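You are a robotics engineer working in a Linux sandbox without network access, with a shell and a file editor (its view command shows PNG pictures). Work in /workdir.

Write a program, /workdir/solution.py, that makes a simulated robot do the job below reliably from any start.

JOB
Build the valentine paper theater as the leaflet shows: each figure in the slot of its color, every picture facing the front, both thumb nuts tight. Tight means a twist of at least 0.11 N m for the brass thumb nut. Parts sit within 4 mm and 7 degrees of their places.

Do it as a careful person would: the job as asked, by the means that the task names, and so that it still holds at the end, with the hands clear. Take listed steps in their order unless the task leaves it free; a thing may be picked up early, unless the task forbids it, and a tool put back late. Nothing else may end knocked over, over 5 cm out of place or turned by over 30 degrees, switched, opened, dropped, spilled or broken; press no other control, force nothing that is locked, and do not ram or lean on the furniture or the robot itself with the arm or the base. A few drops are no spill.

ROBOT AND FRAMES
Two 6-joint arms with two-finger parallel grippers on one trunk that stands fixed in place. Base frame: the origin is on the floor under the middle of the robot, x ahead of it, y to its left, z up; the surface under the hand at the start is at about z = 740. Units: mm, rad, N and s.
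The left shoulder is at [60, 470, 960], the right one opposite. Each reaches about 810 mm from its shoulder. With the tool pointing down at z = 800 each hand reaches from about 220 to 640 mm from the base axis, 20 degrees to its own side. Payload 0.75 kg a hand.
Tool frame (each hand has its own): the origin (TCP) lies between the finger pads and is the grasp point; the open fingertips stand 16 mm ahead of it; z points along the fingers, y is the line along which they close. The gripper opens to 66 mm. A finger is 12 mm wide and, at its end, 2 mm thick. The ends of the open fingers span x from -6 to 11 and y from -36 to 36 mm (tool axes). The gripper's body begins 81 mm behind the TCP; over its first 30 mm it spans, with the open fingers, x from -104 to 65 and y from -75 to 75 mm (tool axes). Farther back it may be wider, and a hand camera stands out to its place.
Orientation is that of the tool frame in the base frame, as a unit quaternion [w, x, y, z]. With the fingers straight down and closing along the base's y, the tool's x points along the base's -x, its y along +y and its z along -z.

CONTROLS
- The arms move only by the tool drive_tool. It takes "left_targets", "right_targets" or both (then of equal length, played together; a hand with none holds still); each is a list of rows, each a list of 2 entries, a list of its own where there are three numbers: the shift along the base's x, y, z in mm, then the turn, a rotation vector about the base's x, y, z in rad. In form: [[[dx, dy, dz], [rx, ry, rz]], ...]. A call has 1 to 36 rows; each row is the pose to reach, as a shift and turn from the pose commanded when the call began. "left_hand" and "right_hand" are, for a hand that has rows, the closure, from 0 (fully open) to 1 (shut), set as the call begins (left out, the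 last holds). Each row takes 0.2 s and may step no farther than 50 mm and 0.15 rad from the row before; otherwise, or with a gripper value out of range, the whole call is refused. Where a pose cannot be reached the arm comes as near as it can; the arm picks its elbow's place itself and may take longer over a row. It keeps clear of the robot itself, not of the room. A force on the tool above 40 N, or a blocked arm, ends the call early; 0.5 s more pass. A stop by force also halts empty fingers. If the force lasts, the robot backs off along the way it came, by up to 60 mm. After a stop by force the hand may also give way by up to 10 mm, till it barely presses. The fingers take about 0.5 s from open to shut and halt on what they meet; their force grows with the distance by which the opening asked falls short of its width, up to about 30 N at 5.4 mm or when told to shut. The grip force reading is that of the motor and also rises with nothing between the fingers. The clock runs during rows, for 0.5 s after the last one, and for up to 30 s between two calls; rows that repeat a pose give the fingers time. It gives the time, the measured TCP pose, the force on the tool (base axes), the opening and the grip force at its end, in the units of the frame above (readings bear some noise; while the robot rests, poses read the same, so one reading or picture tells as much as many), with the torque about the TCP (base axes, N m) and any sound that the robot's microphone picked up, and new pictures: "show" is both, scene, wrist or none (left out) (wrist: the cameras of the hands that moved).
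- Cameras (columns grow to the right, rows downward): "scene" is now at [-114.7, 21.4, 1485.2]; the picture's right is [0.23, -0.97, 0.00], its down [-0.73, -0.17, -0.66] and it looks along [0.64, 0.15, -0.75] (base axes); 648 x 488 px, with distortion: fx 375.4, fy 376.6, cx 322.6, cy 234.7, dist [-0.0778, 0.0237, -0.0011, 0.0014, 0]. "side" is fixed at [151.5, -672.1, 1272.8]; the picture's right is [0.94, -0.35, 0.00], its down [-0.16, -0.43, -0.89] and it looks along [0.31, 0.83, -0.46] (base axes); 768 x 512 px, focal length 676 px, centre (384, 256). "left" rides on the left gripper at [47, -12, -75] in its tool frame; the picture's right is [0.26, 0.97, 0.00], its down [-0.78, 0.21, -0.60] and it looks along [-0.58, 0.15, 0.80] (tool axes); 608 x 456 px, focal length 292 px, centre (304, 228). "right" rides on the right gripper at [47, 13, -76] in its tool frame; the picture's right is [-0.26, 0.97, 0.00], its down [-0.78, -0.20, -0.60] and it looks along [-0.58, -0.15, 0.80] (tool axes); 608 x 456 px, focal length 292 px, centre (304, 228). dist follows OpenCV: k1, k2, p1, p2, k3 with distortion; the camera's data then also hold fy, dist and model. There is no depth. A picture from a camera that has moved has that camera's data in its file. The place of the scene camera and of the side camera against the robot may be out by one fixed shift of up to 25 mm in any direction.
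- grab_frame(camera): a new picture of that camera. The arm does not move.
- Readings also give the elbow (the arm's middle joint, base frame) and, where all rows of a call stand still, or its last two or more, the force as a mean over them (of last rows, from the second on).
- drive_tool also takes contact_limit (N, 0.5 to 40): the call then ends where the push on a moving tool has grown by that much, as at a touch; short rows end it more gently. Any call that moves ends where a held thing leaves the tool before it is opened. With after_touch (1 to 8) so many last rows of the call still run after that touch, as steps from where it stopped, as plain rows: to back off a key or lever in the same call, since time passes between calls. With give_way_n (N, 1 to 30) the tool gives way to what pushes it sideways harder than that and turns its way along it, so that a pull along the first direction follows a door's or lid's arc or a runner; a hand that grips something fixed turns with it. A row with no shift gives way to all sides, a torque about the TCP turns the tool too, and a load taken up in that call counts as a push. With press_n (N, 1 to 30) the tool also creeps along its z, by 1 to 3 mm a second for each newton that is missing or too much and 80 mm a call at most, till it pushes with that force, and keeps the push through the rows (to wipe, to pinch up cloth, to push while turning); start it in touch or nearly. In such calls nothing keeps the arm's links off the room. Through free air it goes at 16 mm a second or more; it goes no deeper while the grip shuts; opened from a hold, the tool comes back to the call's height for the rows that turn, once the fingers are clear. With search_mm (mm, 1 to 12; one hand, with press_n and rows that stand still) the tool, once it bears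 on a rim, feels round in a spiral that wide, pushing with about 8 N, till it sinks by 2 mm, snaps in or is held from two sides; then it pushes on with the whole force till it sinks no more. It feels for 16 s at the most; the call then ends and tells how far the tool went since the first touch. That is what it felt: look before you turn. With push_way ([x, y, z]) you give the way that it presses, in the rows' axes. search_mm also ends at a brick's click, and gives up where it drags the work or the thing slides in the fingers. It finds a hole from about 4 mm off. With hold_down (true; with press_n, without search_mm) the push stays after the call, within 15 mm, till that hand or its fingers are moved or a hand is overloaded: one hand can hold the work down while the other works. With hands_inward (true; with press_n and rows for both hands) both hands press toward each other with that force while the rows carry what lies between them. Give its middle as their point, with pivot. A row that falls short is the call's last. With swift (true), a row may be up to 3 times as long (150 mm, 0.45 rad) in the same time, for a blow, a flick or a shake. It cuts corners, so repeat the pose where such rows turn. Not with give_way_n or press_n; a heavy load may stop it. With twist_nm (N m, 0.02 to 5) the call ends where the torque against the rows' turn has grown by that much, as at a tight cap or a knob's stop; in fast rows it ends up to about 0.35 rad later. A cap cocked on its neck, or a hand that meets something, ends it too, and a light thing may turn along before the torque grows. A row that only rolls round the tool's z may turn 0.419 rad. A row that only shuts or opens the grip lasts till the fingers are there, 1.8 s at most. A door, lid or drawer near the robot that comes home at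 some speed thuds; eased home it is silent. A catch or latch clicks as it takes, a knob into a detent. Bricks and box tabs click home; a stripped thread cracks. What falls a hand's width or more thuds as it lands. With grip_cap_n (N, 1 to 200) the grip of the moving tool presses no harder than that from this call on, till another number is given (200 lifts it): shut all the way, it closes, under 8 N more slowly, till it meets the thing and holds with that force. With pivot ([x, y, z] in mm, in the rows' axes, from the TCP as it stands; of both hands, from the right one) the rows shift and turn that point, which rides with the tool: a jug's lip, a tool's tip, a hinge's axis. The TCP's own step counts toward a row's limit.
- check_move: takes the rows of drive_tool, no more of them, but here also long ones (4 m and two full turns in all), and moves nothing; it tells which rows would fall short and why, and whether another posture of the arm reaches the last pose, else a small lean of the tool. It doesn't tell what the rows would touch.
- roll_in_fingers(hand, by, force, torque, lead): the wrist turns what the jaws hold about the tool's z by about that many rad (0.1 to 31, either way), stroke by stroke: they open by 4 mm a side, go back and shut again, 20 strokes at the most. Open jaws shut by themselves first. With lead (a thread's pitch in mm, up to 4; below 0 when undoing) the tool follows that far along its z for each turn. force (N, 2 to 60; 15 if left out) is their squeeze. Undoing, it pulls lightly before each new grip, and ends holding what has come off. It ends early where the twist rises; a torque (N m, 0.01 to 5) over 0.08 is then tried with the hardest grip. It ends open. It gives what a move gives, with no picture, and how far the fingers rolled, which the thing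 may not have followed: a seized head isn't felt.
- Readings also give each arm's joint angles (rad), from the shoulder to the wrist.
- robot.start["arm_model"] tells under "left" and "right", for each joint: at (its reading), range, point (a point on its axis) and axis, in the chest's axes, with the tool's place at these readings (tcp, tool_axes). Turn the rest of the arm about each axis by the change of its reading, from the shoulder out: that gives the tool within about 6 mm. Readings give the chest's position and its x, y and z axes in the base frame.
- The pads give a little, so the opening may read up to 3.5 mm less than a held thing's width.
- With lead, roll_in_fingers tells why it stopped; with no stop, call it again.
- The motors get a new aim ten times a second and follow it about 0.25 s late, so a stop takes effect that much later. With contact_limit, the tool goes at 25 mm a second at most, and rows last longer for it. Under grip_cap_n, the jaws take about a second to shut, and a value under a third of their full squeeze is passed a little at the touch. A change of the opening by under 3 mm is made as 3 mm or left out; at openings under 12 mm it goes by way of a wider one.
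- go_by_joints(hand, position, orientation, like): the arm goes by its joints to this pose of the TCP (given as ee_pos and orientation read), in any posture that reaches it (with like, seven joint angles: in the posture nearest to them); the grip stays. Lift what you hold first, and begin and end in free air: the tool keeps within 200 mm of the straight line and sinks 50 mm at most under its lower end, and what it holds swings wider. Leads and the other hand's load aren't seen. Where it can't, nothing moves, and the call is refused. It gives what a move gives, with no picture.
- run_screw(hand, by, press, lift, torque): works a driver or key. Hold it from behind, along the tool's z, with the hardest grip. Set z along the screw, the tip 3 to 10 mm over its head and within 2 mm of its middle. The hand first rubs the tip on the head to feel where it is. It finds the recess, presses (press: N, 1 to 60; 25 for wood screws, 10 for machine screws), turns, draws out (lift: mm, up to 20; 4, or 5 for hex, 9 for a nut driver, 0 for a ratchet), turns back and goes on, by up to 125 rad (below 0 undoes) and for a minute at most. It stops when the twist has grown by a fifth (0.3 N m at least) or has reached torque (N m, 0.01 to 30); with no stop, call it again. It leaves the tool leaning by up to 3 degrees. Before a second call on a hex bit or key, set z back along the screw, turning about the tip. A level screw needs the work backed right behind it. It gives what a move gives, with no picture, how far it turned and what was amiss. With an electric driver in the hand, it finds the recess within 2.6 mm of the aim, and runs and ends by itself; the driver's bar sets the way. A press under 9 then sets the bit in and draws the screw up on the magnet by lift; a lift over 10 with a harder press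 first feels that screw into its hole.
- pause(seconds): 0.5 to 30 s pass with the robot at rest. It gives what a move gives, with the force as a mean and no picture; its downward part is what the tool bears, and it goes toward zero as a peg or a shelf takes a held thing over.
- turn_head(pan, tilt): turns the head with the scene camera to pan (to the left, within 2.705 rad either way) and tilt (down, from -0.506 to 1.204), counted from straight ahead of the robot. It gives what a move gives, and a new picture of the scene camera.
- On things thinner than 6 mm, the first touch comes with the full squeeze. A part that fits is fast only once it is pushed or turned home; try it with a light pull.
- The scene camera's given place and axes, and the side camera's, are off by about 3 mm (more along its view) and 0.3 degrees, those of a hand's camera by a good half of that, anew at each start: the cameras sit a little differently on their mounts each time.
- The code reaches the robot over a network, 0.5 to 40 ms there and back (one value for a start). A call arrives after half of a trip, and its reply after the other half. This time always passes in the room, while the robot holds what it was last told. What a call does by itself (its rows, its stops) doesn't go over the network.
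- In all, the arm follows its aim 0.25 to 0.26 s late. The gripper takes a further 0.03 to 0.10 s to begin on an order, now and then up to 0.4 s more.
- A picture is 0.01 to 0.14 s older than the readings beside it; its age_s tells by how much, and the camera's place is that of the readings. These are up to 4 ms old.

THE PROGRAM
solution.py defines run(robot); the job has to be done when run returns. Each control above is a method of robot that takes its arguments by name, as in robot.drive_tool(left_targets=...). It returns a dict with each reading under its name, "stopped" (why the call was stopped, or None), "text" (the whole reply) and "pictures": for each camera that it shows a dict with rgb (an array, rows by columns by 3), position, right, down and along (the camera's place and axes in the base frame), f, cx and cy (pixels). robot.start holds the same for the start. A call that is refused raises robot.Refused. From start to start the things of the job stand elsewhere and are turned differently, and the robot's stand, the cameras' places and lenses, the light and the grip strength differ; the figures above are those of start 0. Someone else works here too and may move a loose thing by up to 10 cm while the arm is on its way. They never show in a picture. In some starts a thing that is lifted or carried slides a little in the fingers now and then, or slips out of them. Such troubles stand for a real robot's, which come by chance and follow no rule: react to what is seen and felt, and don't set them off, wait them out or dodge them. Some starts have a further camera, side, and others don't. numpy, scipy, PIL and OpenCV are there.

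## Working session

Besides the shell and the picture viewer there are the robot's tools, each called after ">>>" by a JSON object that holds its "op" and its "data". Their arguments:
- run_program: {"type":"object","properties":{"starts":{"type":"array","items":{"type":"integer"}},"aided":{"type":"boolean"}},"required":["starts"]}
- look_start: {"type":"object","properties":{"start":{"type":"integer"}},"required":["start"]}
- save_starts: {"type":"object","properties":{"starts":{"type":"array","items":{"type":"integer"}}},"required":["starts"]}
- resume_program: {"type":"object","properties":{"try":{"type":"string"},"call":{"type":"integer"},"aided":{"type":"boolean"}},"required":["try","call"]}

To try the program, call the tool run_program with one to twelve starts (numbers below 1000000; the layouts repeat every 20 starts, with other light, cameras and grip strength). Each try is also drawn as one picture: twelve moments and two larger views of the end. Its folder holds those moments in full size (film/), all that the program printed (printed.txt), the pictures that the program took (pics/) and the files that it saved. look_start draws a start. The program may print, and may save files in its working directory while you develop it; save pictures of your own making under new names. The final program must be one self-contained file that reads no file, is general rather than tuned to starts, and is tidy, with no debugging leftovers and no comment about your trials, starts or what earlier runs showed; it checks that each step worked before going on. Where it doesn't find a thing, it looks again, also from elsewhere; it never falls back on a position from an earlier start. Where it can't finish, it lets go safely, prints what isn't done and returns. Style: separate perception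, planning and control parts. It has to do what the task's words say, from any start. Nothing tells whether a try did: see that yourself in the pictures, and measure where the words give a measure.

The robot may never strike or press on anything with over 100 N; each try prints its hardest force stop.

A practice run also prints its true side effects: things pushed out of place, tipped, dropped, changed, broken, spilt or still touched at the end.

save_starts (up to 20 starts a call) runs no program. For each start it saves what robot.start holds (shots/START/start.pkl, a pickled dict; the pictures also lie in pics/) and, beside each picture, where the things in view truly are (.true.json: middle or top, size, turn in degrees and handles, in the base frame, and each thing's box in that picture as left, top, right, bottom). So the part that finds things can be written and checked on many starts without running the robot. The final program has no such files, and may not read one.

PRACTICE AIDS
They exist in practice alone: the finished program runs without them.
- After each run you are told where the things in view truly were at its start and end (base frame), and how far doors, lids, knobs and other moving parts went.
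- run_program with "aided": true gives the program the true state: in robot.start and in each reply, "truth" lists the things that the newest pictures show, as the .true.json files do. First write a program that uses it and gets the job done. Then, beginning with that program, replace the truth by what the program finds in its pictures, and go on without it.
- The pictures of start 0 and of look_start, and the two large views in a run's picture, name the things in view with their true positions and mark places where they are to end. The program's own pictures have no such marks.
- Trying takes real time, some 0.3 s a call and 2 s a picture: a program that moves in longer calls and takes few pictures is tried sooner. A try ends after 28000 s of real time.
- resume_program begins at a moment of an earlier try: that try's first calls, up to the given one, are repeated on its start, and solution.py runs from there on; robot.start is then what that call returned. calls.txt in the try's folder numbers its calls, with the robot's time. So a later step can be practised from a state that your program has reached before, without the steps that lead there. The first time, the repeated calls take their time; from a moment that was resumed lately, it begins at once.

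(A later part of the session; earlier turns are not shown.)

```bash
cd /workdir; cat src/l_run.py src/j_hand.py
```

```text
# ============================================================================
# The job from start to end
# ============================================================================

class Crew:
    TRIES = 5

    def __init__(self, robot):
        self.robot, self.world = robot, World(robot.start)
        self.hands = {arm: Hand(robot, self.world, name) for name, arm in self.world.arms.items()}
        self.planner, self.handling, self.done = Planner(self.world), None, []

    def head_view(self):
        return View(self.robot.grab_frame(camera="scene")["pictures"]["scene"], self.world.head)

    def look_from_head(self, *doubts):
        return self.world.see(self.head_view(), *doubts)

    def park(self):
        for hand in sorted(self.hands.values(), key=lambda hand: -hand.aim[2, 3]):
            hand.park()

    def find_board(self):
        """Seek the board in the first picture, and then with the head turned other ways."""
        picture = self.robot.start["pictures"]["scene"]
        for pan, tilt in ((0, 0.9), (0.3, 0.8), (-0.3, 0.8), (0, 0.7), (None, None)):
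            merit = agreement(self.world.find_board(picture))
            say('board', merit, six(self.world.trunk.pose))  # dev
            if merit > 0.4:
                return
            if pan is not None:
                picture = self.robot.turn_head(pan=pan, tilt=tilt)["pictures"]["scene"]
        raise Trouble("the board is not to be seen")

    def survey(self):
        """Find the board, and learn from a few looks at it how each arm truly stands."""
        self.find_board()
        for arm, hand in self.hands.items():
            self.world.calibrate_camera(arm, View(self.robot.start["pictures"][arm.name], arm.camera))
            hand.synchronise()
        for arm, hand in self.hands.items():
            self.hands[self.world.other(arm)].park()
            for tool in (pose((-110, arm.side * 170, 1000), from_front(20)), pose((-60, arm.side * 150, 960), from_front(30)),
                         pose((-50, arm.side * 110, 950), from_side(arm.side, 40))):
                hand.travel(within_reach(arm, tool))
                seen = hand.look()
                say('calibrate', agreement(seen), arm.state[3:9] * 1e3)  # dev
        self.look_round()

    def views(self):
        """Views of the whole board: from the head with both hands out of the way, then from each free hand."""
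        self.park()
        yield self.head_view()
        for arm, hand in self.hands.items():
            if not self.world.held_by(arm):
                hand.order_opening(66)
                for x, y in ((-170, 110), (-120, 260)):
                    hand.travel(within_reach(arm, pose((x, arm.side * y, 1010), from_front(-5))))
                    yield hand.picture()
                hand.park()

    def loose_parts(self):
        return [job.part for job in self.planner.jobs if job.turns > 1 and job.part.parent is None]

    def look_round(self):
        """Find the stage and the parts that lie loose anew."""
        world, loose = self.world, self.loose_parts()
        world.unplaced.update(loose)
        for view in self.views():
            stage_found = world.find_stage(view)
            for part in loose:
                if part in world.unplaced:
                    world.find_loose(view, part)
            if stage_found and not world.unplaced.intersection(loose):
                break
        nuts = [part for part in loose if part.name.endswith("nut")]
        found = sorted((nut.pose for nut in nuts if nut not in world.unplaced), key=lambda place: -place[1, 3])
        if len(found) == 2:
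            for nut, place in zip(nuts, found):
                nut.put(None, place, (2, 2, 0), 0)
        self.planner.forget()

    def glance(self):
        """Check from the head that nothing loose has been moved."""
        seen = self.look_from_head()
        things = [thing for thing in [self.world.stage] + self.loose_parts() if thing in seen]
        say('glance', *[np.round(seen[thing], 2) for thing in things])  # dev
        if any(seen[thing][0] > 8 and seen[thing][1] < 0.25 for thing in things):
            self.look_round()

    def regroup(self):
        """After a step that did not work: draw the hands back and find things anew."""
        for arm, hand in self.hands.items():
            part = self.world.held_by(arm)
            if part and self.handling.holds():
                continue
            if part:
                self.world.lose(part)
            if arm.pose[2, 3] < 940:
                hand.open_to(min(66, arm.opening + 8))
                hand.back_off()
        self.look_round()

    def park_roof(self):
        job, stage = self.planner.roof, self.world.stage.pose
        grip = cheapest(job.grips, lambda one: (one.cost, self.planner.pick(job, one, stage)[0],
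                                                stretch_cost(spare_reach(one.arm, Planner.ROOF_REST @ one.tool))))[1]
        if grip is None:
            raise Trouble("no hand can move the roof out of the way")
        self.handling = Handling(self, job, grip)
        self.handling.take()
        self.handling.put_down(Planner.ROOF_REST)
        self.planner.forget()

    def make_way(self, job):
        for _ in range(6):
            pull = self.planner.better_place(job)
            if self.planner.roof_is_in_the_way(job):
                say('PARK ROOF')  # dev
                self.park_roof()
            elif pull:
                say('PULL', pull[0].arm.name, six(pull[0].tool), *[six(p)[[0, 1, 5]] for p in pull[1]])  # dev
                pull_stage(self, *pull)
            else:
                break

    def take_up(self, job):
        """Get the stage to where this job can be done, and the part into a hand."""
        if self.handling and self.handling.part.parent is self.handling.arm:
            self.handling.put_down(self.handling.origin)
        self.glance()
        if job.part in self.world.unplaced:
            raise Trouble("the %s is not to be seen" % job.part.name)
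        self.make_way(job)
        cost, grip = self.planner.choose(job, self.world.stage.pose)
        if grip is None:
            raise Trouble("no hand can bring the %s to its place" % job.part.name)
        say('JOB', job.part.name, grip.arm.name, cost, 'tilt', np.arccos(-grip.tool[2, 2]) / DEG, 'sweep', grip.sweep / DEG, 'drop', self.planner.fit(job, grip)[1], 'skew', self.planner.pick(job, grip, self.world.stage.pose)[1][1])  # dev
        self.handling = Handling(self, job, grip)
        if not (job.thread and job.part.parent is job.base):
            self.handling.take()

    def inspect(self, job):
        """Look with each hand at a part on the stage. One that does not show there counts as lost."""
        part, looks = job.part, []
        target = apply(part.pose, (0, 0, part.shape.boxes[:, 1, 2].max() - 5))
        for arm, hand in self.hands.items():
            other = self.world.other(arm)
            busy = arm_points(other, other.pose, 66)
            lookout = viewpoint(self.world, arm, target, EX, busy, busy)
            if lookout is not None:
                hand.order_opening(66)
                hand.travel(lookout)
            looks.append(hand.look(Doubt(self.world.stage, (4, 4, 0), (0, 0, 3)), job.doubt()))
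            hand.park()
        say('inspect', six(inverse(job.seat_pose()) @ part.pose), *[np.round(s[part], 2) for s in looks])  # dev
        if not shows(part, looks, 0.2):
            self.world.lose(part)
            raise Trouble("the %s is not on the stage" % part.name)

    def do(self, job):
        if job.part.parent is job.base:
            self.inspect(job)
            if job.sits() and not job.thread:
                return self.done.append(job)
        if not isinstance(job.part.parent, Arm):
            self.take_up(job)
        handling = self.handling
        if job.part.parent is handling.arm:
            handling.bring()
            handling.insert()
        if job.thread:
            Screwing(handling).run()
        handling.let_go()
        self.done.append(job)

    def put_stage_back(self, home):
        for _ in range(3):
            pull = distance(self.world.stage.pose, home) > 10 and self.planner.first_pull(None, [home])
            if pull:
                pull_stage(self, *pull)

    def persist(self, action, *details):
        """Try an action, and after each trouble regroup and try it again."""
        for attempt in range(self.TRIES):
            try:
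                if attempt:
                    self.regroup()
                return action(*details)
            except (Trouble, self.robot.Refused) as trouble:
                print("Trouble:", trouble)
                say('TROUBLE', trouble)  # dev
        raise Trouble("gave up")

    def finish(self):
        """Leave the hands empty and clear."""
        if self.handling and self.handling.part.parent is self.handling.arm:
            self.handling.put_down(self.handling.origin)
        self.park()


def run(robot):
    crew = Crew(robot)
    try:
        crew.persist(crew.survey)
        home = crew.world.stage.pose
        for job in crew.planner.jobs:
            crew.persist(crew.do, job)
        crew.persist(crew.put_stage_back, home)
    except Trouble as trouble:
        print("Trouble:", trouble)
    try:
        crew.persist(crew.finish)
    except Trouble:
        print("The hands could not be drawn clear.")
    missing = [job.part.name for job in crew.planner.jobs if job not in crew.done]
    print("Not done: " + ", ".join(missing) if missing else "The theater is built.")
# ============================================================================
# Control: moving one soft arm to true poses
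# ============================================================================

class Lag:
    """How far each joint rests from its command: a bias, a sag under weight, and friction against its last way."""

    def __init__(self):
        self.terms = np.array([[1, 1.5, 0, 0, 0, 0], [0, 2.5, 3.3, 13, 5, 0],
                               [3.5, 2.5, 3, 2.3, 1.6, 3.3], [0, 1.4, 1.7, 0, 0, 0]]).T * 1e-3
        spread = np.array([[1, 2, 2, 1, 1, 1], [0, 0.7, 1, 6, 6, 0], [2, 2, 2, 1.5, 1.5, 2], [0, 0.7, 0.8, 2, 2, 0]]).T * 1e-3
        self.covariance = spread[:, :, None] ** 2 * np.eye(4)

    @staticmethod
    def factors(weight, way):
        return np.c_[np.ones(6), weight, -way, -way * np.abs(weight)]

    def of(self, weight, way):
        return (self.terms * self.factors(weight, way)).sum(1)

    def learn(self, weight, way, seen, moved):
        factors = self.factors(weight, way)
        self.covariance[:, 0, 0] += 0.0003 ** 2
        along = np.einsum("jab,jb->ja", self.covariance, factors)
        gain = along / ((along * factors).sum(1) + 0.002 ** 2)[:, None] * moved[:, None]
        self.terms += gain * np.clip(seen - self.of(weight, way), -0.01, 0.01)[:, None]
        self.covariance -= gain[:, :, None] * along[:, None, :]


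def eased(count):
    """The parts of a move at which its rows end: even steps, and shorter ones at the end."""
    return np.r_[np.arange(1, count), count - 0.35, count - 0.1, count] / count


class Hand:
    ROW_SHIFT, ROW_TURN, ROWS = 48.0, 0.145, 36

    def __init__(self, robot, world, name):
        self.robot, self.world, self.name, self.arm = robot, world, name, world.arms[name]
        self.lag, self.way, self.grip_order = Lag(), np.zeros(6), {}
        self.aimed = self.arm.joints.copy()
        self.command = self.command_for(self.aimed, self.way)

    @property
    def aim(self):
        return self.arm.pose_at(self.aimed)

    def command_for(self, joints, way):
        return chain(self.arm.side, joints - self.lag.of(weight_on(self.arm.side, joints), way))[0]

    def take_in(self, reply):
        for arm in self.world.arms.values():
            arm.read(reply)
        return reply

    def synchronise(self):
        """Go to the present place by an absolute command, so that the robot's command is known exactly."""
        self.aimed, self.way = self.arm.joints.copy(), np.zeros(6)
        self.command = self.command_for(self.aimed, self.way)
        x, y, z, w = Rotation.from_matrix(self.command[:3, :3]).as_quat()
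        try:
            self.take_in(self.robot.go_by_joints(hand=self.name, position=self.command[:3, 3].tolist(), orientation=[w, x, y, z],
                                                 like=np.insert(self.aimed, 2, 0).tolist()))
        except self.robot.Refused:
            self.command = self.arm.reading

    def send(self, commands):
        """Play commanded poses as rows, in as many calls as they need."""
        rows, last = [], self.command
        options, self.grip_order = self.grip_order, {}
        for command in commands:
            shift, angle = apart(last, command)
            count = int(max(shift / self.ROW_SHIFT, angle / self.ROW_TURN)) + 1
            rows += [between(last, command, (k + 1) / count) for k in range(count)]
            last = command
        for part in np.array_split(np.array(rows), (len(rows) - 1) // self.ROWS + 1):
            options[self.name + "_targets"] = [[(row[:3, 3] - self.command[:3, 3]).tolist(),
                                                turn_vector(row @ inverse(self.command)).tolist()] for row in part]
            reply = self.take_in(self.robot.drive_tool(**options))
            self.command = part[-1]
            if reply["stopped"] or "out of reach" in reply["text"]:
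                say('STOP', self.name, reply["stopped"], reply["text"][:300])  # dev
                self.synchronise()
                raise Trouble("the %s arm stopped: %s" % (self.name, reply["stopped"] or "out of reach"))

    def follow(self, path, free):
        """Drive through joint angles, given as they should read."""
        commands, before = [], self.arm.joints
        for joints in path:
            self.way = np.clip(self.way + (joints - self.aimed) / 0.0005, -1, 1)
            self.aimed = joints
            commands.append(self.command_for(joints, self.way))
        self.send(commands)
        if free:
            self.lag.learn(self.arm.weight, self.way, self.arm.joints - joints_for(self.arm.side, self.command),
                           (self.arm.joints - before) * self.way > 0.002)

    def swing(self, tool):
        """Go to a pose with all joints turning evenly."""
        start, end = self.aimed, self.arm.joints_to_reach(tool)
        count = int(max(np.abs(end - start) * (600, 600, 450, 300, 300, 300)) / 40) + 1
        self.follow([start + (end - start) * part for part in eased(count)], True)

    def glide(self, *tools, pace=20.0, free=False, wait=0):
        """Go through poses along straight lines, by so many mm a row, after so many rows at rest."""
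        path = [self.aimed] * wait
        for start, end in zip((self.aim,) + tools, tools):
            shift, angle = apart(start, end)
            count = int(max(shift, angle * 250) / pace) + 1
            parts = eased(count) if end is tools[-1] else np.arange(1, count + 1) / count
            path += [self.arm.joints_to_reach(between(start, end, part)) for part in parts]
        self.follow(path, free)

    def travel(self, tool):
        """Go to a pose over whatever is in between."""
        if distance(self.aim, tool, 200) < 8:
            return self.glide(tool)
        over_start, over_goal = route(self.world, self.arm, self.aim, tool)
        if apart(self.aim, over_start)[0] > 1:
            self.glide(over_start, free=True)
        self.swing(over_goal)
        if apart(over_goal, tool)[0] > 1:
            self.glide(tool, free=True)

    def park(self):
        rest = self.world.trunk.pose @ pose((250, self.arm.side * 340, 1050), DOWN)
        if apart(self.aim, rest)[0] > 15:
            self.travel(rest)

    def settle(self, tool, tolerance=1.0, tries=3):
        """Shift the aim by what is still missing."""
        for _ in range(tries):
            missing = tool[:3, 3] - self.arm.pose[:3, 3]
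            if np.linalg.norm(missing) < tolerance:
                break
            self.glide(shifted(self.aim, 0.7 * missing))

    def back_off(self):
        self.glide(self.aim @ pose(-EZ * APPROACH), pace=8)

    def order_opening(self, width):
        """The fingers go to this width as the next move begins."""
        self.grip_order = {self.name + "_hand": float(np.clip(1 - width / 66, 0, 1))}

    def open_to(self, width):
        self.order_opening(width)
        self.send([self.command] * 3)

    def picture(self):
        return View(self.robot.grab_frame(camera=self.name)["pictures"][self.name], self.arm.camera)

    def look(self, *doubts):
        return self.world.see(self.picture(), *doubts)
```

```bash
cd /workdir; cat src/i_jobs.py
```

```text
# ============================================================================
# Planning: the leaflet's steps, the grips for them, and where the stage stands
# ============================================================================

PAD = np.array([3.0, 0.0, 8.0])
APPROACH, HOVER = 40.0, 12.0

Grip = namedtuple("Grip", "arm tool cost sweep", defaults=[0.0])
Solid = namedtuple("Solid", "shape pose")


def grip_at(point, rotation):
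    """The tool pose that has the middle of its pads at this point."""
    return pose(point, rotation) @ pose(-PAD)


def grip_over(point, rotation, floor):
    """The same, drawn back along the fingers until their tips end at this height."""
    tool = grip_at(point, rotation)
    lowest = apply(tool, [(-3, 0, 16.7), (8.6, 0, 16.7)])[:, 2].min()
    return tool @ pose(EZ * (floor - lowest) / rotation[2, 2])


def askew(tool, degrees):
    """The pose turned about its pads, out of the plane of what they hold."""
    return tool @ pose(PAD, turn(EX * degrees * DEG)) @ pose(-PAD)


def from_side(side, degrees):
    """Closing along x, leaning in from the arm's side."""
    return leaning(-side * np.pi / 2, degrees * DEG, -side * np.pi / 2)


def from_front(degrees):
    """Closing along y, leaning away from the robot."""
    return leaning(0, degrees * DEG, 0)


def card_grips(arm, spots, flipped):
    """By its faces, at one of these spots: how far toward the arm, how high, and what that costs."""
    return [Grip(arm, grip_at((0, arm.side * offset, height), from_side(arm.side, tilt) @ turn(EZ * np.pi * flip)),
                 ((tilt - 30) / 25) ** 2 + cost + 0.2 * (flip != flipped))
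            for tilt in (22, 30, 38, 42, 46, 54, 62, 70) for offset, height, cost in spots for flip in (0, 1)]


def wall_grips(arm):
    return [Grip(arm, inverse(wall_pose(arm.side, 0, 0, 0)) @ grip_at((-offset, 0, 108), from_front(tilt)),
                 ((tilt - 25) / 25) ** 2 + (offset / 40) ** 2) for tilt in range(15, 66, 10) for offset in (0, 20, 36)]


def roof_grips(arm):
    """By the ends of its block."""
    return [Grip(arm, grip_over((0, 0, 15), from_front(tilt), ROOF_PLATE + 1.5), ((tilt - 20) / 25) ** 2)
            for tilt in range(10, 61, 10)]


def nut_grips(arm):
    """A leaning hand turns the nut by sweeping round it, so far to either side."""
    return [Grip(arm, grip_over((0, 0, 8), leaning(bearing, tilt * DEG, bearing), 2.5), (tilt / 22) ** 2 + 25 / sweep, sweep * DEG)
            for bearing in -arm.side * np.arange(18, 80, 18) * DEG for tilt in range(0, 49, 8)
            for sweep in ((72, 54, 36) if tilt else (144,))]


def bush_grips(arm):
    """In front of the red flat there is no room for a hand across the card, so it is taken by its edges."""
    return [Grip(arm, pose((0, 0, 18.5), from_front(tilt)) @ pose((-3, 0, -11)), ((tilt - 50) / 15) ** 2) for tilt in (45, 50, 55, 60)]


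def stage_grips(arm, side, wall_stands):
    """The stage is pulled by the front edge of a wall, or before that by the rim beside the wall's slot."""
    if wall_stands:
        return [Grip(arm, grip_at((-42, side * WALL_APART, height), from_front(tilt)), ((tilt - 50) / 25) ** 2 + height / 200)
                for tilt in (40, 50, 60) for height in (25, 45)]
    return [Grip(arm, grip_over((x, side * 80.1, -2), from_front(tilt), -6), ((tilt - 20) / 25) ** 2 + (x / 40) ** 2)
            for tilt in (10, 20, 30, 40, 48) for x in (2, -14)]


class Job:
    """One part, its seat on the stage, and the grips that can take it there.

    depth: how far it goes down from where it enters. widths: the fingers' opening round it, on it and when they let go.
    play: how far, in mm and degrees, it may sit off. turns: in how many turns about the vertical it looks the same.
    drop: how far over its seat it may be let go. thread: the part of the depth that it has to be screwed down.
    """

    def __init__(self, stage, part, seat, depth, grips, widths, play, facing=EX, host=None, turns=1, drop=0, thread=0):
        self.part, self.seat, self.depth, self.grips, self.play, self.facing = part, seat, depth, grips, play, facing
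        self.turns, self.drop, self.thread = turns, drop, thread
        self.open, self.shut, self.loose = widths
        self.base, self.seat_on_base = (host.part, inverse(host.seat) @ seat) if host else (stage, seat)
        self.fits, self.picks = {}, {}

    def seat_pose(self):
        return self.base.pose @ self.seat_on_base

    def doubt(self):
        """How far off the part may have come to rest. The grooves hide a flat's ends, and hold them."""
        return Doubt(self.part, (2, 0, 12) if self.drop else (2, 2, 4), 3)

    def sits(self):
        shift, angle = apart(self.seat_pose(), self.part.pose)
        return shift < 3 and angle < 5 * DEG

    def tools(self, grip):
        """The poses of the hand at the seat, on the stage."""
        return [self.seat @ pose(rotation=turn(EZ * angle)) @ grip.tool for angle in sorted({-grip.sweep, 0.0, grip.sweep}, key=abs)]


def leaflet(world):
    """The jobs in the leaflet's order."""
    arms, jobs = world.arms, {}
    card_play = (0.2, 0.2, 0.1), (0.3, 1.5, 0.5)

    def add(name, *details, **more):
        jobs[name] = Job(world.stage, world.parts[name], *details, **more)

    def beside(stand):
        return arms["left" if stand[1] > 0 else "right"]

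    for name, (slot, _) in FIGURE_SLOTS.items():
        top = world.parts[name].shape.boxes[0, 1, 2]
        grips = card_grips(beside(CUT_OUTS[name][0]), [(0, top - 13, 0), (0, top - 5, 0.4)], False)
        add(name, pose((*slot, -TAB)), TAB, grips, (20, 1.8, 14), card_play)
    for name, side in SIDES.items():
        add(name + " wall", wall_pose(side, WALL_MIDDLE, WALL_APART, 0), WALL_TAB, wall_grips(arms[name]), (30, 11, 26),
            ((0.2, 0.2, 0.1), (0.15, 0.1, 0.2)), facing=EY)
    for name, (stand, groove, *_) in FLATS.items():
        grips = card_grips(beside(stand), [(offset, FLAT_HEIGHT - 6, (offset / 60) ** 2) for offset in (0, 20, 40, 55)], True)
        add(name, pose((WALL_MIDDLE + groove, 0, 0)), WALL_HEIGHT, grips, (22, 1.8, 12), ((0.3, 0.4, 0.3), 0.15),
            facing=unit((1, np.sign(stand[1]), 0)), drop=30)
    add("roof", pose((WALL_MIDDLE, 0, WALL_HEIGHT)), STUD_HEIGHT, roof_grips(arms["left"]) + roof_grips(arms["right"]),
        (64, 43, 58), ((1, 1, 0.2), (0.1, 0.2, 0.7)), facing=unit((0, 1, 1)), turns=2)
    for name, side in SIDES.items():
        add(name + " nut", pose((WALL_MIDDLE, side * STUD_APART, WALL_HEIGHT + ROOF_PLATE)), STUD_HEIGHT - ROOF_PLATE,
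            nut_grips(arms[name]), (42, 23, 38), ((0.2, 0.2, 0.5), 0), turns=20, thread=6)
    add("bush", pose((*BUSH_SLOT, -TAB)), TAB, bush_grips(arms["right"]), (66, 56.4, 64), card_play, facing=EY)
    add("heart", jobs["roof"].seat @ pose(EZ * (ROOF_HEIGHT - TAB)), TAB, card_grips(arms["left"], [(9, 46, 0)], True),
        (20, 1.8, 14), card_play, host=jobs["roof"])
    return list(jobs.values())


def cheapest(options, terms):
    """The least cost and its option; `terms` yields the parts of an option's cost, the quickest to work out first."""
    best = (np.inf, None)
    for option in options:
        total = 0.0
        for term in terms(option):
            total += term
            if total >= best[0]:
                break
        else:
            best = (total, option)
    return best


def pinch_cost(clear):
    return max(0.0, 6 / (clear + 3) - 0.4) if clear > 0 else np.inf


def stretch_cost(spare):
    return max(0.0, 1 - spare / 30) if spare > 0 else np.inf


class Planner:
    DRAG_COST = 1.5
    ROOF_REST = pose((BATTEN[0] - 50, 0, BOARD_TOP))
    RIM = np.array([point for point in skin([(z, -58, 58, -86, 86) for z in (-10, 0)], 5) if (abs(point[:2]) == (58, 86)).any()])

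    def __init__(self, world):
        self.world, self.jobs = world, leaflet(world)
        places = [pose((x, y, STAGE_TOP), turn(EZ * yaw * DEG))
                  for yaw in range(-50, 51, 10) for y in range(-65, 66, 13) for x in range(-17, 44, 12)]
        self.places = [place for place in places if self.stands_free(place, [world.board])]
        self.roof = next(job for job in self.jobs if job.part.name == "roof")
        self.table, self.theaters = {}, {}

    def forget(self):
        """Drop what was worked out for the roof and the nuts where they lay."""
        for job in self.jobs:
            if job.turns > 1:
                job.picks.clear()
                self.table.pop(job, None)

    def built(self, job, stage):
        """What stands on the stage before this job, as one solid."""
        if job not in self.theaters:
            self.theaters[job] = shape = Shape()
            earlier = self.jobs[:self.jobs.index(job)] if job else self.jobs
            corners = [apply(one.seat, box) for one in earlier for box in one.part.shape.boxes]
            shape.boxes = np.sort(corners + [np.zeros((2, 3))], axis=1)
        return [Solid(self.theaters[job], stage), Solid(self.world.stage.shape, stage)]

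    def waiting(self, job):
        """What stands round the stage while this job's part is in the hand."""
        later = self.jobs[self.jobs.index(job) + 1:] if job else []
        return [self.world.table, self.world.board] + [one.part for one in later if one.part not in self.world.unplaced]

    def fit(self, job, grip):
        """The cost of the hand's closeness to the theater, and how far over its seat the part has to be let go."""
        if id(grip) not in job.fits:
            stage = pose(STAGE_HOME)
            tools, theater = [stage @ tool for tool in job.tools(grip)], self.built(job, stage)
            costs = [(pinch_cost(clearance(grip.arm, [shifted(tool, EZ * drop) for tool in tools], job.loose, theater)), drop)
                     for drop in range(0, job.drop + 1, 5)]
            job.fits[id(grip)] = min((cost + drop / 20, drop) for cost, drop in costs)
        return job.fits[id(grip)]

    def pick(self, job, grip, stage):
        """The cost of taking the part with this grip: which of its like turns is taken, and how askew."""
        def terms(option):
            like, skew = option
            yield (skew / 9) ** 2
            tool = job.part.pose @ pose(rotation=turn(EZ * like)) @ askew(grip.tool, skew)
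            poses = tool, tool @ pose(-EZ * APPROACH / 2), tool @ pose(-EZ * APPROACH), shifted(tool, EZ * 25)
            if (id(grip), option) not in job.picks:
                cost = stretch_cost(min(spare_reach(grip.arm, one) for one in poses))
                if np.isfinite(cost):
                    cost += pinch_cost(clearance(grip.arm, poses[:3], job.open, self.waiting(job), BOARD_TOP + 12))
                    cost += (job.turns > 1) * abs(grip.arm.joints_to_reach(tool)[[3, 5]]).sum() / 20
                job.picks[id(grip), option] = cost
            yield job.picks[id(grip), option]
            yield pinch_cost(clearance(grip.arm, poses, job.open, self.built(job, stage)) - 3)

        if job.part.parent is not None:
            return 0.0, (0.0, 0)
        likes = 2 * np.pi * np.arange(job.turns) / job.turns
        skews = sorted(range(-12, 13, 2), key=abs) if job.drop else [0]
        options = [(like, skew) for like in likes for skew in skews]
        if job.turns > 1:
            options.sort(key=lambda option: job.picks.get((id(grip), option), 0))
        return cheapest(options, terms)

    def choose(self, job, stage, margin=0.0):
        """The least cost of a job with the stage at this pose, and the grip for it."""
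        def terms(grip):
            yield grip.cost
            tools = [stage @ tool for tool in job.tools(grip)]
            yield np.inf if min(wrist_spare(grip.arm, tool) for tool in tools) < margin else 0
            cost, drop = self.fit(job, grip)
            yield cost
            yield np.inf if grip.sweep and abs(grip.arm.joints_to_reach(tools[0])[5]) + grip.sweep > JOINT_HIGH[5] - 0.2 else 0
            yield stretch_cost(min(spare_reach(grip.arm, shifted(tool, EZ * height))
                                   for tool in tools for height in (drop, job.depth + HOVER)) - margin)
            yield self.pick(job, grip, stage)[0]
            tools = [shifted(tool, EZ * drop) for tool in tools]
            yield pinch_cost(clearance(grip.arm, tools, job.loose, self.waiting(job)) - margin / 2)

        return cheapest(sorted(job.grips, key=lambda grip: grip.cost), terms)

    def stands_free(self, stage, others, margin=5.5):
        return room(apply(stage, self.RIM), others, margin + 1) > margin

    def loose(self, job):
        """The parts that lie on the mat until this job is done."""
        return [one.part for one in self.jobs[self.jobs.index(job):]
                if one.turns > 1 and one.part.parent is None and one.part not in self.world.unplaced]

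    def outlook(self, job, roof=None):
        """For this job and each later one, the least cost of all from there on with the stage at each of the places."""
        ahead, result = np.full(len(self.places), self.DRAG_COST), [np.zeros(len(self.places))]
        for one in self.jobs[self.jobs.index(job):][::-1]:
            if one not in self.table:
                standing = [later.part for later in self.jobs[self.jobs.index(one):] if later.turns == 1]
                self.table[one] = np.array([self.choose(one, place, 4)[0] if self.stands_free(place, standing) else np.inf
                                            for place in self.places])
            others = [roof if roof and part.shape is roof.shape else part for part in self.loose(one)]
            free = np.array([self.stands_free(place, others) for place in self.places])
            ahead = np.where(free, np.minimum(self.table[one], 30), 60) + np.minimum(ahead, ahead.min() + self.DRAG_COST)
            result.insert(0, ahead)
        return result

    def cost_of_staying(self, job, outlook):
        """The least cost of all from this job on, if it is done with the stage where it is."""
        so_far, least = 0.0, np.inf
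        for one, later in zip(self.jobs[self.jobs.index(job):], outlook[1:]):
            so_far += self.choose(one, self.world.stage.pose)[0]
            least = min(least, so_far + later.min() + self.DRAG_COST)
            if so_far > least:
                break
        return least

    def round_stage(self, job):
        """What stands round the stage before this job."""
        return self.waiting(job)[1:] + ([job.part] if job and job.part.parent is None else [])

    def ways(self, job, goals):
        """For each goal to which the stage can slide before this job: the poses at which its way there bends."""
        around = self.round_stage(job)
        nodes = [self.world.stage.pose] + goals + [place for place in self.places if self.stands_free(place, around)]
        spots = np.array([(*node[:2, 3], 100 * heading(node)) for node in nodes])
        lengths = np.zeros((len(nodes),) * 2)
        for a, b in cKDTree(spots).query_pairs(23):
            clear = room(apply(between(nodes[a], nodes[b], 0.5), self.RIM), around, 12) + 4 * (a == 0)
            lengths[a, b] = (clear > 2) * (np.linalg.norm(spots[a] - spots[b]) + 0.1) * (1 + 12 / max(clear, 2))
        before = dijkstra(lengths, directed=False, indices=0, return_predecessors=True)[1]
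        for node in range(1, len(goals) + 1):
            way = [node]
            while way[0] > 0:
                way.insert(0, before[way[0]])
            if way[0] == 0:
                yield self.straightened([nodes[k] for k in way], around)

    def straightened(self, way, around):
        if len(way) < 3:
            return way
        end = next((k for k in range(len(way) - 1, 1, -1)
                    if all(self.stands_free(stage, around, 4) for stage in along([way[0], way[k]])[2:])), 1)
        return way[:1] + self.straightened(way[end:], around)

    def pull(self, job, way):
        """The least cost of pulling the stage along a way before this job, and the grip for it."""
        path = along(way)

        def terms(grip):
            yield grip.cost
            yield stretch_cost(min(spare_reach(grip.arm, stage @ grip.tool) for stage in path))
            yield pinch_cost(room(hand_points(grip.arm, grip.tool, 22), self.built(job, pose())[:1], 3) + 5)
            yield pinch_cost(clearance(grip.arm, [stage @ grip.tool for stage in path], 22, self.round_stage(job)) - 2)

        standing = [one.part.name for one in (self.jobs[:self.jobs.index(job)] if job else self.jobs)]
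        return cheapest([grip for arm in self.world.arms.values() for name, side in SIDES.items()
                         for grip in stage_grips(arm, side, name + " wall" in standing)], terms)

    def first_pull(self, job, goals):
        """A grip, and as much of the way to the first goal within reach as that grip can go."""
        for way in self.ways(job, goals):
            for end in range(len(way) - 1, 0, -1):
                for place in along(way[end - 1:end + 1], 18)[:0:-1]:
                    cost, grip = self.pull(job, way[:end] + [place])
                    if cost < 4:
                        return grip, way[1:end] + [place]
        return None

    def better_place(self, job):
        """The pull that should come before this job, if any."""
        if self.choose(job, self.world.stage.pose)[0] < 1 and not self.table:
            return None
        outlook = self.outlook(job)
        staying = self.cost_of_staying(job, outlook)
        goals = [self.places[k] for k in np.argsort(outlook[0])[:12]
                 if outlook[0][k] + self.DRAG_COST < staying and np.isfinite(self.table[job][k])]
        return self.first_pull(job, goals) if goals else None

    def roof_is_in_the_way(self, job):
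        roof = self.world.parts["roof"]
        if roof not in self.loose(job) or not self.table or np.linalg.norm((roof.pose - self.ROOF_REST)[:2, 3]) < 5:
            return False
        return self.outlook(job, Solid(roof.shape, self.ROOF_REST))[0].min() + self.DRAG_COST < self.outlook(job)[0].min()
```

```bash
cd /workdir; cat src/h_plan.py src/g_world.py
```

```text
# ============================================================================
# Planning: reach, room for the hand, and places to look from
# ============================================================================

REACH = 598.0


def skin(sections, spacing):
    """Points over a solid given by rectangular sections (z, least x, most x, least y, most y)."""
    points = []
    for first, second in zip(sections, sections[1:]):
        for z, x0, x1, y0, y1 in np.linspace(first, second, int(abs(first[0] - second[0]) / spacing) + 2):
            xs, ys = (np.linspace(low, high, int((high - low) / spacing) + 2) for low, high in ((x0, x1), (y0, y1)))
            lid = z in (sections[0][0], sections[-1][0])
            points += [(x, y, z) for x in xs for y in ys if lid or x in (x0, x1) or y in (y0, y1)]
    return np.unique(points, axis=0)


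TIP_SKIN = skin([(16.7, -3, 8.6, 0, 2.2), (5, -6, 11, 0, 7.5), (-15, -14, 17, 2, 17), (-24, -17, 19.7, 3, 20)], 4)
FINGER_SKIN = skin([(-24, -17, 19.7, 3, 20), (-45, -24, 26, 5, 27), (-72, -26, 26, 5, 27)], 9)
PALM_SKIN = np.r_[skin([(-72, -28, 26, -76, 76), (-100, -38, 32, -76, 76)], 11),
                  skin([(-90, -110, -70, -24, 24), (-137, -110, -70, -24, 24)], 13),
                  skin([(-100, -43, 22, -24, 24), (-140, -43, 43, -43, 43), (-225, -36, 36, -36, 36)], 18)]
CAMERA_SKIN = skin([(-70, 30, 65, 0, 25), (-98, 30, 65, 0, 25)], 9)

# The robot's own deck, which ends at this x and z of the base frame, and the balls (x, y, z, radius) that it keeps off it.
DECK = (166, 814)
HAND_BALLS = np.array([(0, 36, 10, 26), (0, -36, 10, 26), (38, 0, -78, 44), (0, 45, -85, 51), (0, -45, -85, 51), (0, 0, -200, 45)])


def hand_points(arm, tool, opening):
    """Points over the hand, those of the fingertips first."""
    fingers = [(part + EY * opening / 2) * (1, side, 1) for part in (TIP_SKIN, FINGER_SKIN) for side in (1, -1)]
    return apply(tool, np.concatenate(fingers + [PALM_SKIN, CAMERA_SKIN * (1, -arm.side, 1)]))


def arm_points(arm, tool, opening):
    """Points over the hand and the forearm, in the world."""
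    elbow, wrist = apply(arm.base, chain(arm.side, joints_for(arm.side, inverse(arm.base) @ tool))[2][2:4])
    across = unit(np.cross(wrist - elbow, EZ))
    around = 36 * np.array([across, -across, np.cross(across, unit(wrist - elbow)), -np.cross(across, unit(wrist - elbow))])
    return np.r_[hand_points(arm, tool, opening), (np.linspace(wrist, elbow, 12)[:, None] + around).reshape(-1, 3)]


def room(points, bodies, enough):
    """The least distance from the points to the bodies, up to what is enough."""
    least = enough
    for body in bodies:
        local = apply(inverse(body.pose), points)
        boxes = body.shape.boxes
        local = local[((local > boxes[:, 0].min(0) - least) & (local < boxes[:, 1].max(0) + least)).all(1)]
        if len(local):
            beyond = np.maximum(boxes[:, None, 0] - local, local - boxes[:, None, 1])
            least = min(least, (np.linalg.norm(np.maximum(beyond, 0), axis=2) + np.minimum(beyond.max(2), 0)).min())
    return least


def clearance(arm, tools, opening, bodies, floor=0.0):
    """How near the arm comes to the bodies, leaving out fingertips below the floor.

    Beyond the fingertips the points are so far apart that a card fits between them, so these count as nearer.
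    """
    tips, rest = np.split(np.array([arm_points(arm, tool, opening) for tool in tools]), [2 * len(TIP_SKIN)], axis=1)
    return min(room(tips[tips[..., 2] > floor], bodies, 14) + 1, room(rest.reshape(-1, 3), bodies, 19) - 4.5)


def deck_spare(arm, tool):
    beyond = apply(inverse(arm.base) @ tool, HAND_BALLS[:, :3])[:, ::2] - DECK
    return (np.linalg.norm(np.maximum(beyond, 0), axis=1) - HAND_BALLS[:, 3]).min()


def wrist_spare(arm, tool):
    """How many mm the wrist could still go out."""
    return REACH - np.linalg.norm(tool[:3, 3] - tool[:3, 2] * HAND - apply(arm.base, SHOULDER * (1, arm.side, 1)))


def spare_reach(arm, tool):
    """The same, but less near the deck, and below zero where a joint cannot take the pose."""
    spare = min(wrist_spare(arm, tool), 1.5 * deck_spare(arm, tool))
    if spare > 0:
        joints = joints_for(arm.side, inverse(arm.base) @ tool) - arm.state[arm.OFFSET]
        if (joints < JOINT_LOW + 0.1).any() or (joints > JOINT_HIGH - 0.1).any() or joints[4] < 0.2:
            return -100.0
    return spare


def leaning(bearing, tilt, roll):
    """Fingers down, rolled about the vertical, then tilted so that they point toward this bearing."""
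    return turn(tilt * np.array([np.sin(bearing), -np.cos(bearing), 0])) @ turn(EZ * roll) @ DOWN


def looking_at(arm, target, bearing, tilt, how_far):
    """The tool pose, leaning this way, from which its camera has the target straight ahead."""
    tool = pose(rotation=leaning(bearing, tilt, bearing))
    return shifted(tool, target - apply(tool @ arm.camera.state, (0, 0, how_far)))


class Trouble(Exception):
    """A step that did not work."""


def load_points(part, local):
    """Points over a part that is held at this place in the tool frame."""
    boxes = [skin([(low[2], low[0], high[0], low[1], high[1]), (high[2], low[0], high[0], low[1], high[1])], 12)
             for low, high in part.shape.boxes]
    return apply(local, np.concatenate(boxes))


def within_reach(arm, tool):
    """The pose, drawn toward the shoulder as far as the arm needs."""
    inward = unit((apply(arm.base, SHOULDER * (1, arm.side, 1)) - apply(tool, (0, 0, -HAND))) * (1, 1, 0))
    for _ in range(3):
        tool = shifted(tool, inward * np.clip(-spare_reach(arm, tool), 0, 40) * (deck_spare(arm, tool) > 0))
    return tool


def route(world, arm, start, goal):
    """Two poses, over the start and over the goal, between which the arm can swing freely."""
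    held = world.held_by(arm)
    bodies = [body for body in world.drawn() if body is not held]
    load, opening = (np.zeros((0, 3)), 66) if held is None else (load_points(held, held.state), arm.opening)
    other = world.other(arm)
    in_the_way = cKDTree(arm_points(other, other.pose, other.opening))
    keep_off = min(20.0, in_the_way.query(arm_points(arm, start, opening))[0].min() - 4)

    def free(tool):
        points = np.r_[arm_points(arm, tool, opening), apply(tool, load)]
        return min(deck_spare(arm, tool), room(points, bodies, 20)) > 18 and in_the_way.query(points, distance_upper_bound=25)[0].min() > keep_off

    for level in np.arange(min(start[2, 3], goal[2, 3]), 1200, 20):
        ends = [within_reach(arm, shifted(tool, EZ * (level - tool[2, 3]))) if level > tool[2, 3] else tool for tool in (start, goal)]
        first, last = (arm.joints_to_reach(tool) for tool in ends)
        count = int(np.abs(last - first).max() / 0.04) + 2
        if all(free(arm.pose_at(joints)) for joints in np.linspace(first, last, count)):
            return ends
    raise Trouble("no free way for the %s hand" % arm.name)


def viewpoint(world, arm, target, normal, busy, screen):
    """A pose, clear of the busy points, from which this arm's camera sees the target past the screen, and squarely."""
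    in_the_way, screen = cKDTree(busy), cKDTree(screen)
    tools = [looking_at(arm, target, -arm.side * bearing * DEG, tilt * DEG, how_far)
             for bearing in range(-15, 106, 15) for tilt in (-5, 10, 25, 40, 50) for how_far in (160, 190, 220, 260, 310)]

    def merit(tool):
        sight = (tool @ arm.camera.state)[:3, 3] - target
        return (0.3 + abs(unit(sight) @ normal)) / np.linalg.norm(sight)

    for tool in sorted(tools, key=merit, reverse=True):
        if spare_reach(arm, tool) > 5 and deck_spare(arm, tool) > 20:
            points = arm_points(arm, tool, 66)
            sight = np.linspace((tool @ arm.camera.state)[:3, 3], target, 60)[:-4]
            if (screen.query(sight)[0].min() > 7 and room(sight[:-10], world.drawn(), 5) > 0
                    and room(points, world.drawn(), 25) > 20 and in_the_way.query(points)[0].min() > 35):
                return tool
    return None


# ============================================================================
# Perception: the things on the board, and finding them
# ============================================================================

def from_above(view, image, level, x_range, y_range, cell):
    """An image of the view as it lies on a level plane: rows along x, columns along y."""
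    x, y = np.meshgrid(np.arange(*x_range, cell), np.arange(*y_range, cell), indexing="ij")
    points = apply(inverse(view.pose), np.dstack([x, y, np.full(x.shape, level)]))
    pixels = np.where(points[..., 2:] > 10, view.pixels(points), -10).astype(np.float32)
    return cv2.remap(image, pixels[..., 0], pixels[..., 1], cv2.INTER_LINEAR)


def best_places(evidence, footprint, headings, cell, rim, gap):
    """Score a footprint at every cell and heading: evidence inside it counts for it, evidence round it against it."""
    half = int(np.linalg.norm(footprint, axis=1).max() / cell + rim / cell + 2)
    padded = np.pad(evidence.astype(np.float32), half)
    scores = []
    for angle in headings:
        inside = np.zeros((2 * half + 1,) * 2, np.uint8)
        corners = footprint @ turn(EZ * angle)[:2, :2].T / cell + half
        cv2.fillPoly(inside, [np.rint(corners[:, ::-1] * 16).astype(np.int32)], 1, shift=4)
        outside = cv2.distanceTransform(1 - inside, cv2.DIST_L2, 3) * cell
        around = (outside > gap) & (outside < rim)
        kernel = 0.5 * (inside / inside.sum() - around / around.sum())
        scores.append(cv2.matchTemplate(padded, kernel.astype(np.float32), cv2.TM_CCORR))
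    return np.max(scores, 0), np.asarray(headings)[np.argmax(scores, 0)]


def strangeness(view, drawing):
    """Where the mat or the table should show: 1 where something else does, -1 where they do. Elsewhere 0."""
    rgb = cv2.GaussianBlur(view.rgb.astype(np.float32), (0, 0), 0.8) + 8
    tint, bright = rgb / rgb.sum(2, keepdims=True), rgb.sum(2)
    drawn = drawing.colours[drawing.face]
    drawn /= drawn.sum(2, keepdims=True)
    strange, known = np.ones(bright.shape, np.float32), np.zeros(bright.shape, bool)
    for ground in (MAT, TABLE, WOOD):
        there = (np.abs(drawn - np.divide(ground, sum(ground))).sum(2) < 0.004) & ~view.robot
        if there.sum() > 200:
            unlike = np.maximum(np.linalg.norm(tint - np.median(tint[there], 0), axis=2) / 0.038,
                                (bright / np.percentile(bright[there], 75) - 1) / 0.25)
            near = cv2.dilate(there.astype(np.uint8), np.ones((5, 5), np.uint8)) > 0
            strange[near] = np.minimum(strange, 2 * unlike - 2)[near]
            known |= there
    known = cv2.erode(known.astype(np.uint8), np.ones((3, 3), np.uint8)) > 0
    return np.maximum(strange, -1) * known


Doubt = namedtuple("Doubt", "body shift degrees frame", defaults=[None])


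class World:
    def __init__(self, start):
        belief = self.belief = Belief()
        self.trunk = Body(belief, "trunk", None, pose())
        self.head = Body(belief, "head camera", None, pose(), self.trunk)
        self.arms = {name: Arm(belief, self.trunk, name, start) for name in SIDES}
        self.table = Body(belief, "table", table_shape(), pose())
        self.board = Body(belief, "board", board_shape(), pose())
        self.stage = Body(belief, "stage", stage_shape(), pose(STAGE_HOME), None, (2, 2, 0), (0, 0, 1))
        parts = [Body(belief, name, cut_out_shape(*look), pose((*stand, 752)), None, (0.2, 0.2, 0.1), (0.5, 1.5, 0.5))
                 for name, (stand, _, *look) in CUT_OUTS.items()]
        parts += [Body(belief, name, flat_shape(*look), pose((*stand, 751)), None, (0.2, 0.2, 0.1), (0.1, 1.5, 0.1))
                  for name, (stand, _, *look) in FLATS.items()]
        parts += [Body(belief, name + " wall", wall_shape(), wall_pose(side, *WALL_STAND, 763), None, (0.2, 0.2, 0.1), (1, 0.1, 0.2))
                  for name, side in SIDES.items()]
        parts += [Body(belief, "roof", roof_shape(), pose())]
        parts += [Body(belief, name + " nut", nut_shape(), pose()) for name in SIDES]
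        self.fingers = [Body(belief, "finger", finger_shape(side), pose()) for side in (1, -1)]
        self.parts = {part.name: part for part in parts}
        self.unplaced = {self.parts[name] for name in ("roof", "left nut", "right nut")}

    def drawn(self):
        return [self.table, self.board, self.stage] + [part for part in self.parts.values() if part not in self.unplaced]

    def held_by(self, arm):
        return next((part for part in self.parts.values() if part.parent is arm), None)

    def other(self, arm):
        return next(one for one in self.arms.values() if one is not arm)

    def see(self, view, *doubts):
        """Take in a picture. A doubted body that does not show where it is believed to be is sought farther off."""
        belief, drawn = self.belief, self.drawn()
        groups = [[body for body in drawn if body.rides_on(doubt.body)] for doubt in doubts]
        seen = belief.fit(view, [body for body in drawn[1:] if not any(body in group for group in groups)], drawn)
        for doubt, group in zip(doubts, groups):
            before = belief.snapshot()
            near = belief.fit(view, group, drawn)
            if agreement(near) < 0.7:
                after = belief.snapshot()
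                belief.restore(before)
                doubt.body.loosen(*doubt[1:])
                far = belief.fit(view, group, drawn)
                if agreement(far) > agreement(near) + 0.12:
                    say('   WIDE', doubt.body.name, agreement(near), agreement(far), six(inverse(after[1][belief.members.index(doubt.body)]) @ doubt.body.state))  # dev
                    near = far
                else:
                    belief.restore(after)
            seen.update(near)
        keep(view, drawn)  # dev
        return seen

    def lose(self, part):
        part.put(None, part.pose, 0, 0)
        self.unplaced.add(part)

    def slide_stage(self, place, about):
        """The stage was pulled to about this place by a hand at that point."""
        self.stage.put(None, pose((*place[:2, 3], STAGE_TOP), turn(EZ * heading(place))), 0, 0)
        self.stage.loosen((1.5, 1.5, 0), (0, 0, 2.5), pose(about))

    def find_stage(self, view):
        """Seek the stage, with what stands on it, near its last place and then all round that."""
        stage, group = self.stage, [body for body in self.drawn() if body.rides_on(self.stage)]
        seen = self.see(view, Doubt(stage, (30, 30, 0), (0, 0, 15)))
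        last, best = stage.pose, (agreement({body: seen[body] for body in group}), self.belief.snapshot())
        before = best[1]
        for shift in circle((0, 0), 130, 8):
            if best[0] > 0.5:
                break
            self.belief.restore(before)
            stage.put(None, shifted(last, (*shift, 0)), (25, 25, 0), (0, 0, 15))
            merit = agreement(self.belief.fit(view, group, self.drawn()))
            if merit > best[0] + 0.05:
                best = merit, self.belief.snapshot()
        self.belief.restore(best[1])
        say('   stage', best[0], six(stage.pose))  # dev
        return best[0] > 0.4

    def likely_places(self, view, footprint, level, headings, count):
        """The places on and round the board at which something of this outline and height shows, the best first."""
        cell, x_range, y_range = 2.0, (-240, 180), (-420, 420)
        evidence = from_above(view, strangeness(view, Drawing(view, self.drawn())), level, x_range, y_range, cell)
        score, angle = best_places(evidence, footprint, headings, cell, 12, 5)
        for _ in range(count):
            row, column = np.unravel_index(np.argmax(score), score.shape)
            yield score[row, column], pose((x_range[0] + row * cell, y_range[0] + column * cell, 0), turn(EZ * angle[row, column]))
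            cv2.circle(score, (int(column), int(row)), 12, -9.0, -1)

    def find_loose(self, view, part):
        """Seek the roof or a nut in a picture."""
        is_roof = part is self.parts["roof"]
        footprint, level = (rectangle((0, 0), ROOF_SIZE), 15) if is_roof else (circle((0, 0), NUT_WIDTH), 8)
        before, best = self.belief.snapshot(), (0.0, None)
        self.unplaced.add(part)
        for score, place in list(self.likely_places(view, footprint, BOARD_TOP + level, np.arange(0, 180 if is_roof else 1, 4) * DEG, 3)):
            self.belief.restore(before)
            foot = BOARD_TOP if (np.abs(place[:2, 3]) < np.divide(BOARD_SIZE, 2)).all() else TABLE_TOP
            if is_roof:
                part.put(None, shifted(place, EZ * (BOARD_TOP + 7)), (3, 3, 2), (4, 6, 2))
            else:
                part.put(None, shifted(place, EZ * foot), (3, 3, 0), 0)
            merit = score + agreement(self.belief.fit(view, [part], self.drawn() + [part]))
            say('   candidate', part.name, score, merit, six(part.pose))  # dev
            if merit > best[0]:
                best = merit, self.belief.snapshot()
        self.belief.restore(best[1] if best[0] > 1.0 else before)
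        if best[0] > 1.0:
            self.unplaced.remove(part)

    def calibrate_camera(self, arm, view):
        """Fit a hand camera's mount to the outlines of its fingers."""
        for finger, side in zip(self.fingers, (1, -1)):
            finger.put(arm, pose((0, side * arm.opening / 2, 0)), 0, 0)
        view.robot = np.zeros_like(view.robot)
        return self.belief.fit(view, self.fingers, self.fingers)

    def find_board(self, picture):
        """Place the robot against the board, which the head camera finds by its blue mat."""
        self.trunk.put(None, pose(), 0, 0)
        self.head.put(self.trunk, given_pose(picture), 13, 0.3)
        view = View(picture, self.head)
        red, _, blue = np.moveaxis(cv2.blur(view.rgb, (3, 3)).astype(np.float32), 2, 0)
        evidence = np.clip(((blue - red) / (blue + red + 20) + 0.05) * 10, -1, 1) * ~view.robot
        cell, x_range, y_range = 5, (100, 950), (-700, 700)
        score, angle = best_places(from_above(view, evidence, BOARD_TOP, x_range, y_range, cell),
                                   rectangle((0, 0), BOARD_SIZE), np.arange(-24, 25, 3) * DEG, cell, 30, 0)
        row, column = np.unravel_index(np.argmax(score), score.shape)
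        board = pose((x_range[0] + row * cell, y_range[0] + column * cell, 0), turn(EZ * angle[row, column]))
        self.trunk.put(None, inverse(board), 0, 0)
        self.trunk.loosen((20, 20, 2), (0, 0, 2), pose())
        return self.belief.fit(view, self.drawn()[1:], self.drawn())


def wall_pose(side, x, apart, height):
    return pose((x, side * apart, height), turn(EZ * (side < 0) * np.pi))
```

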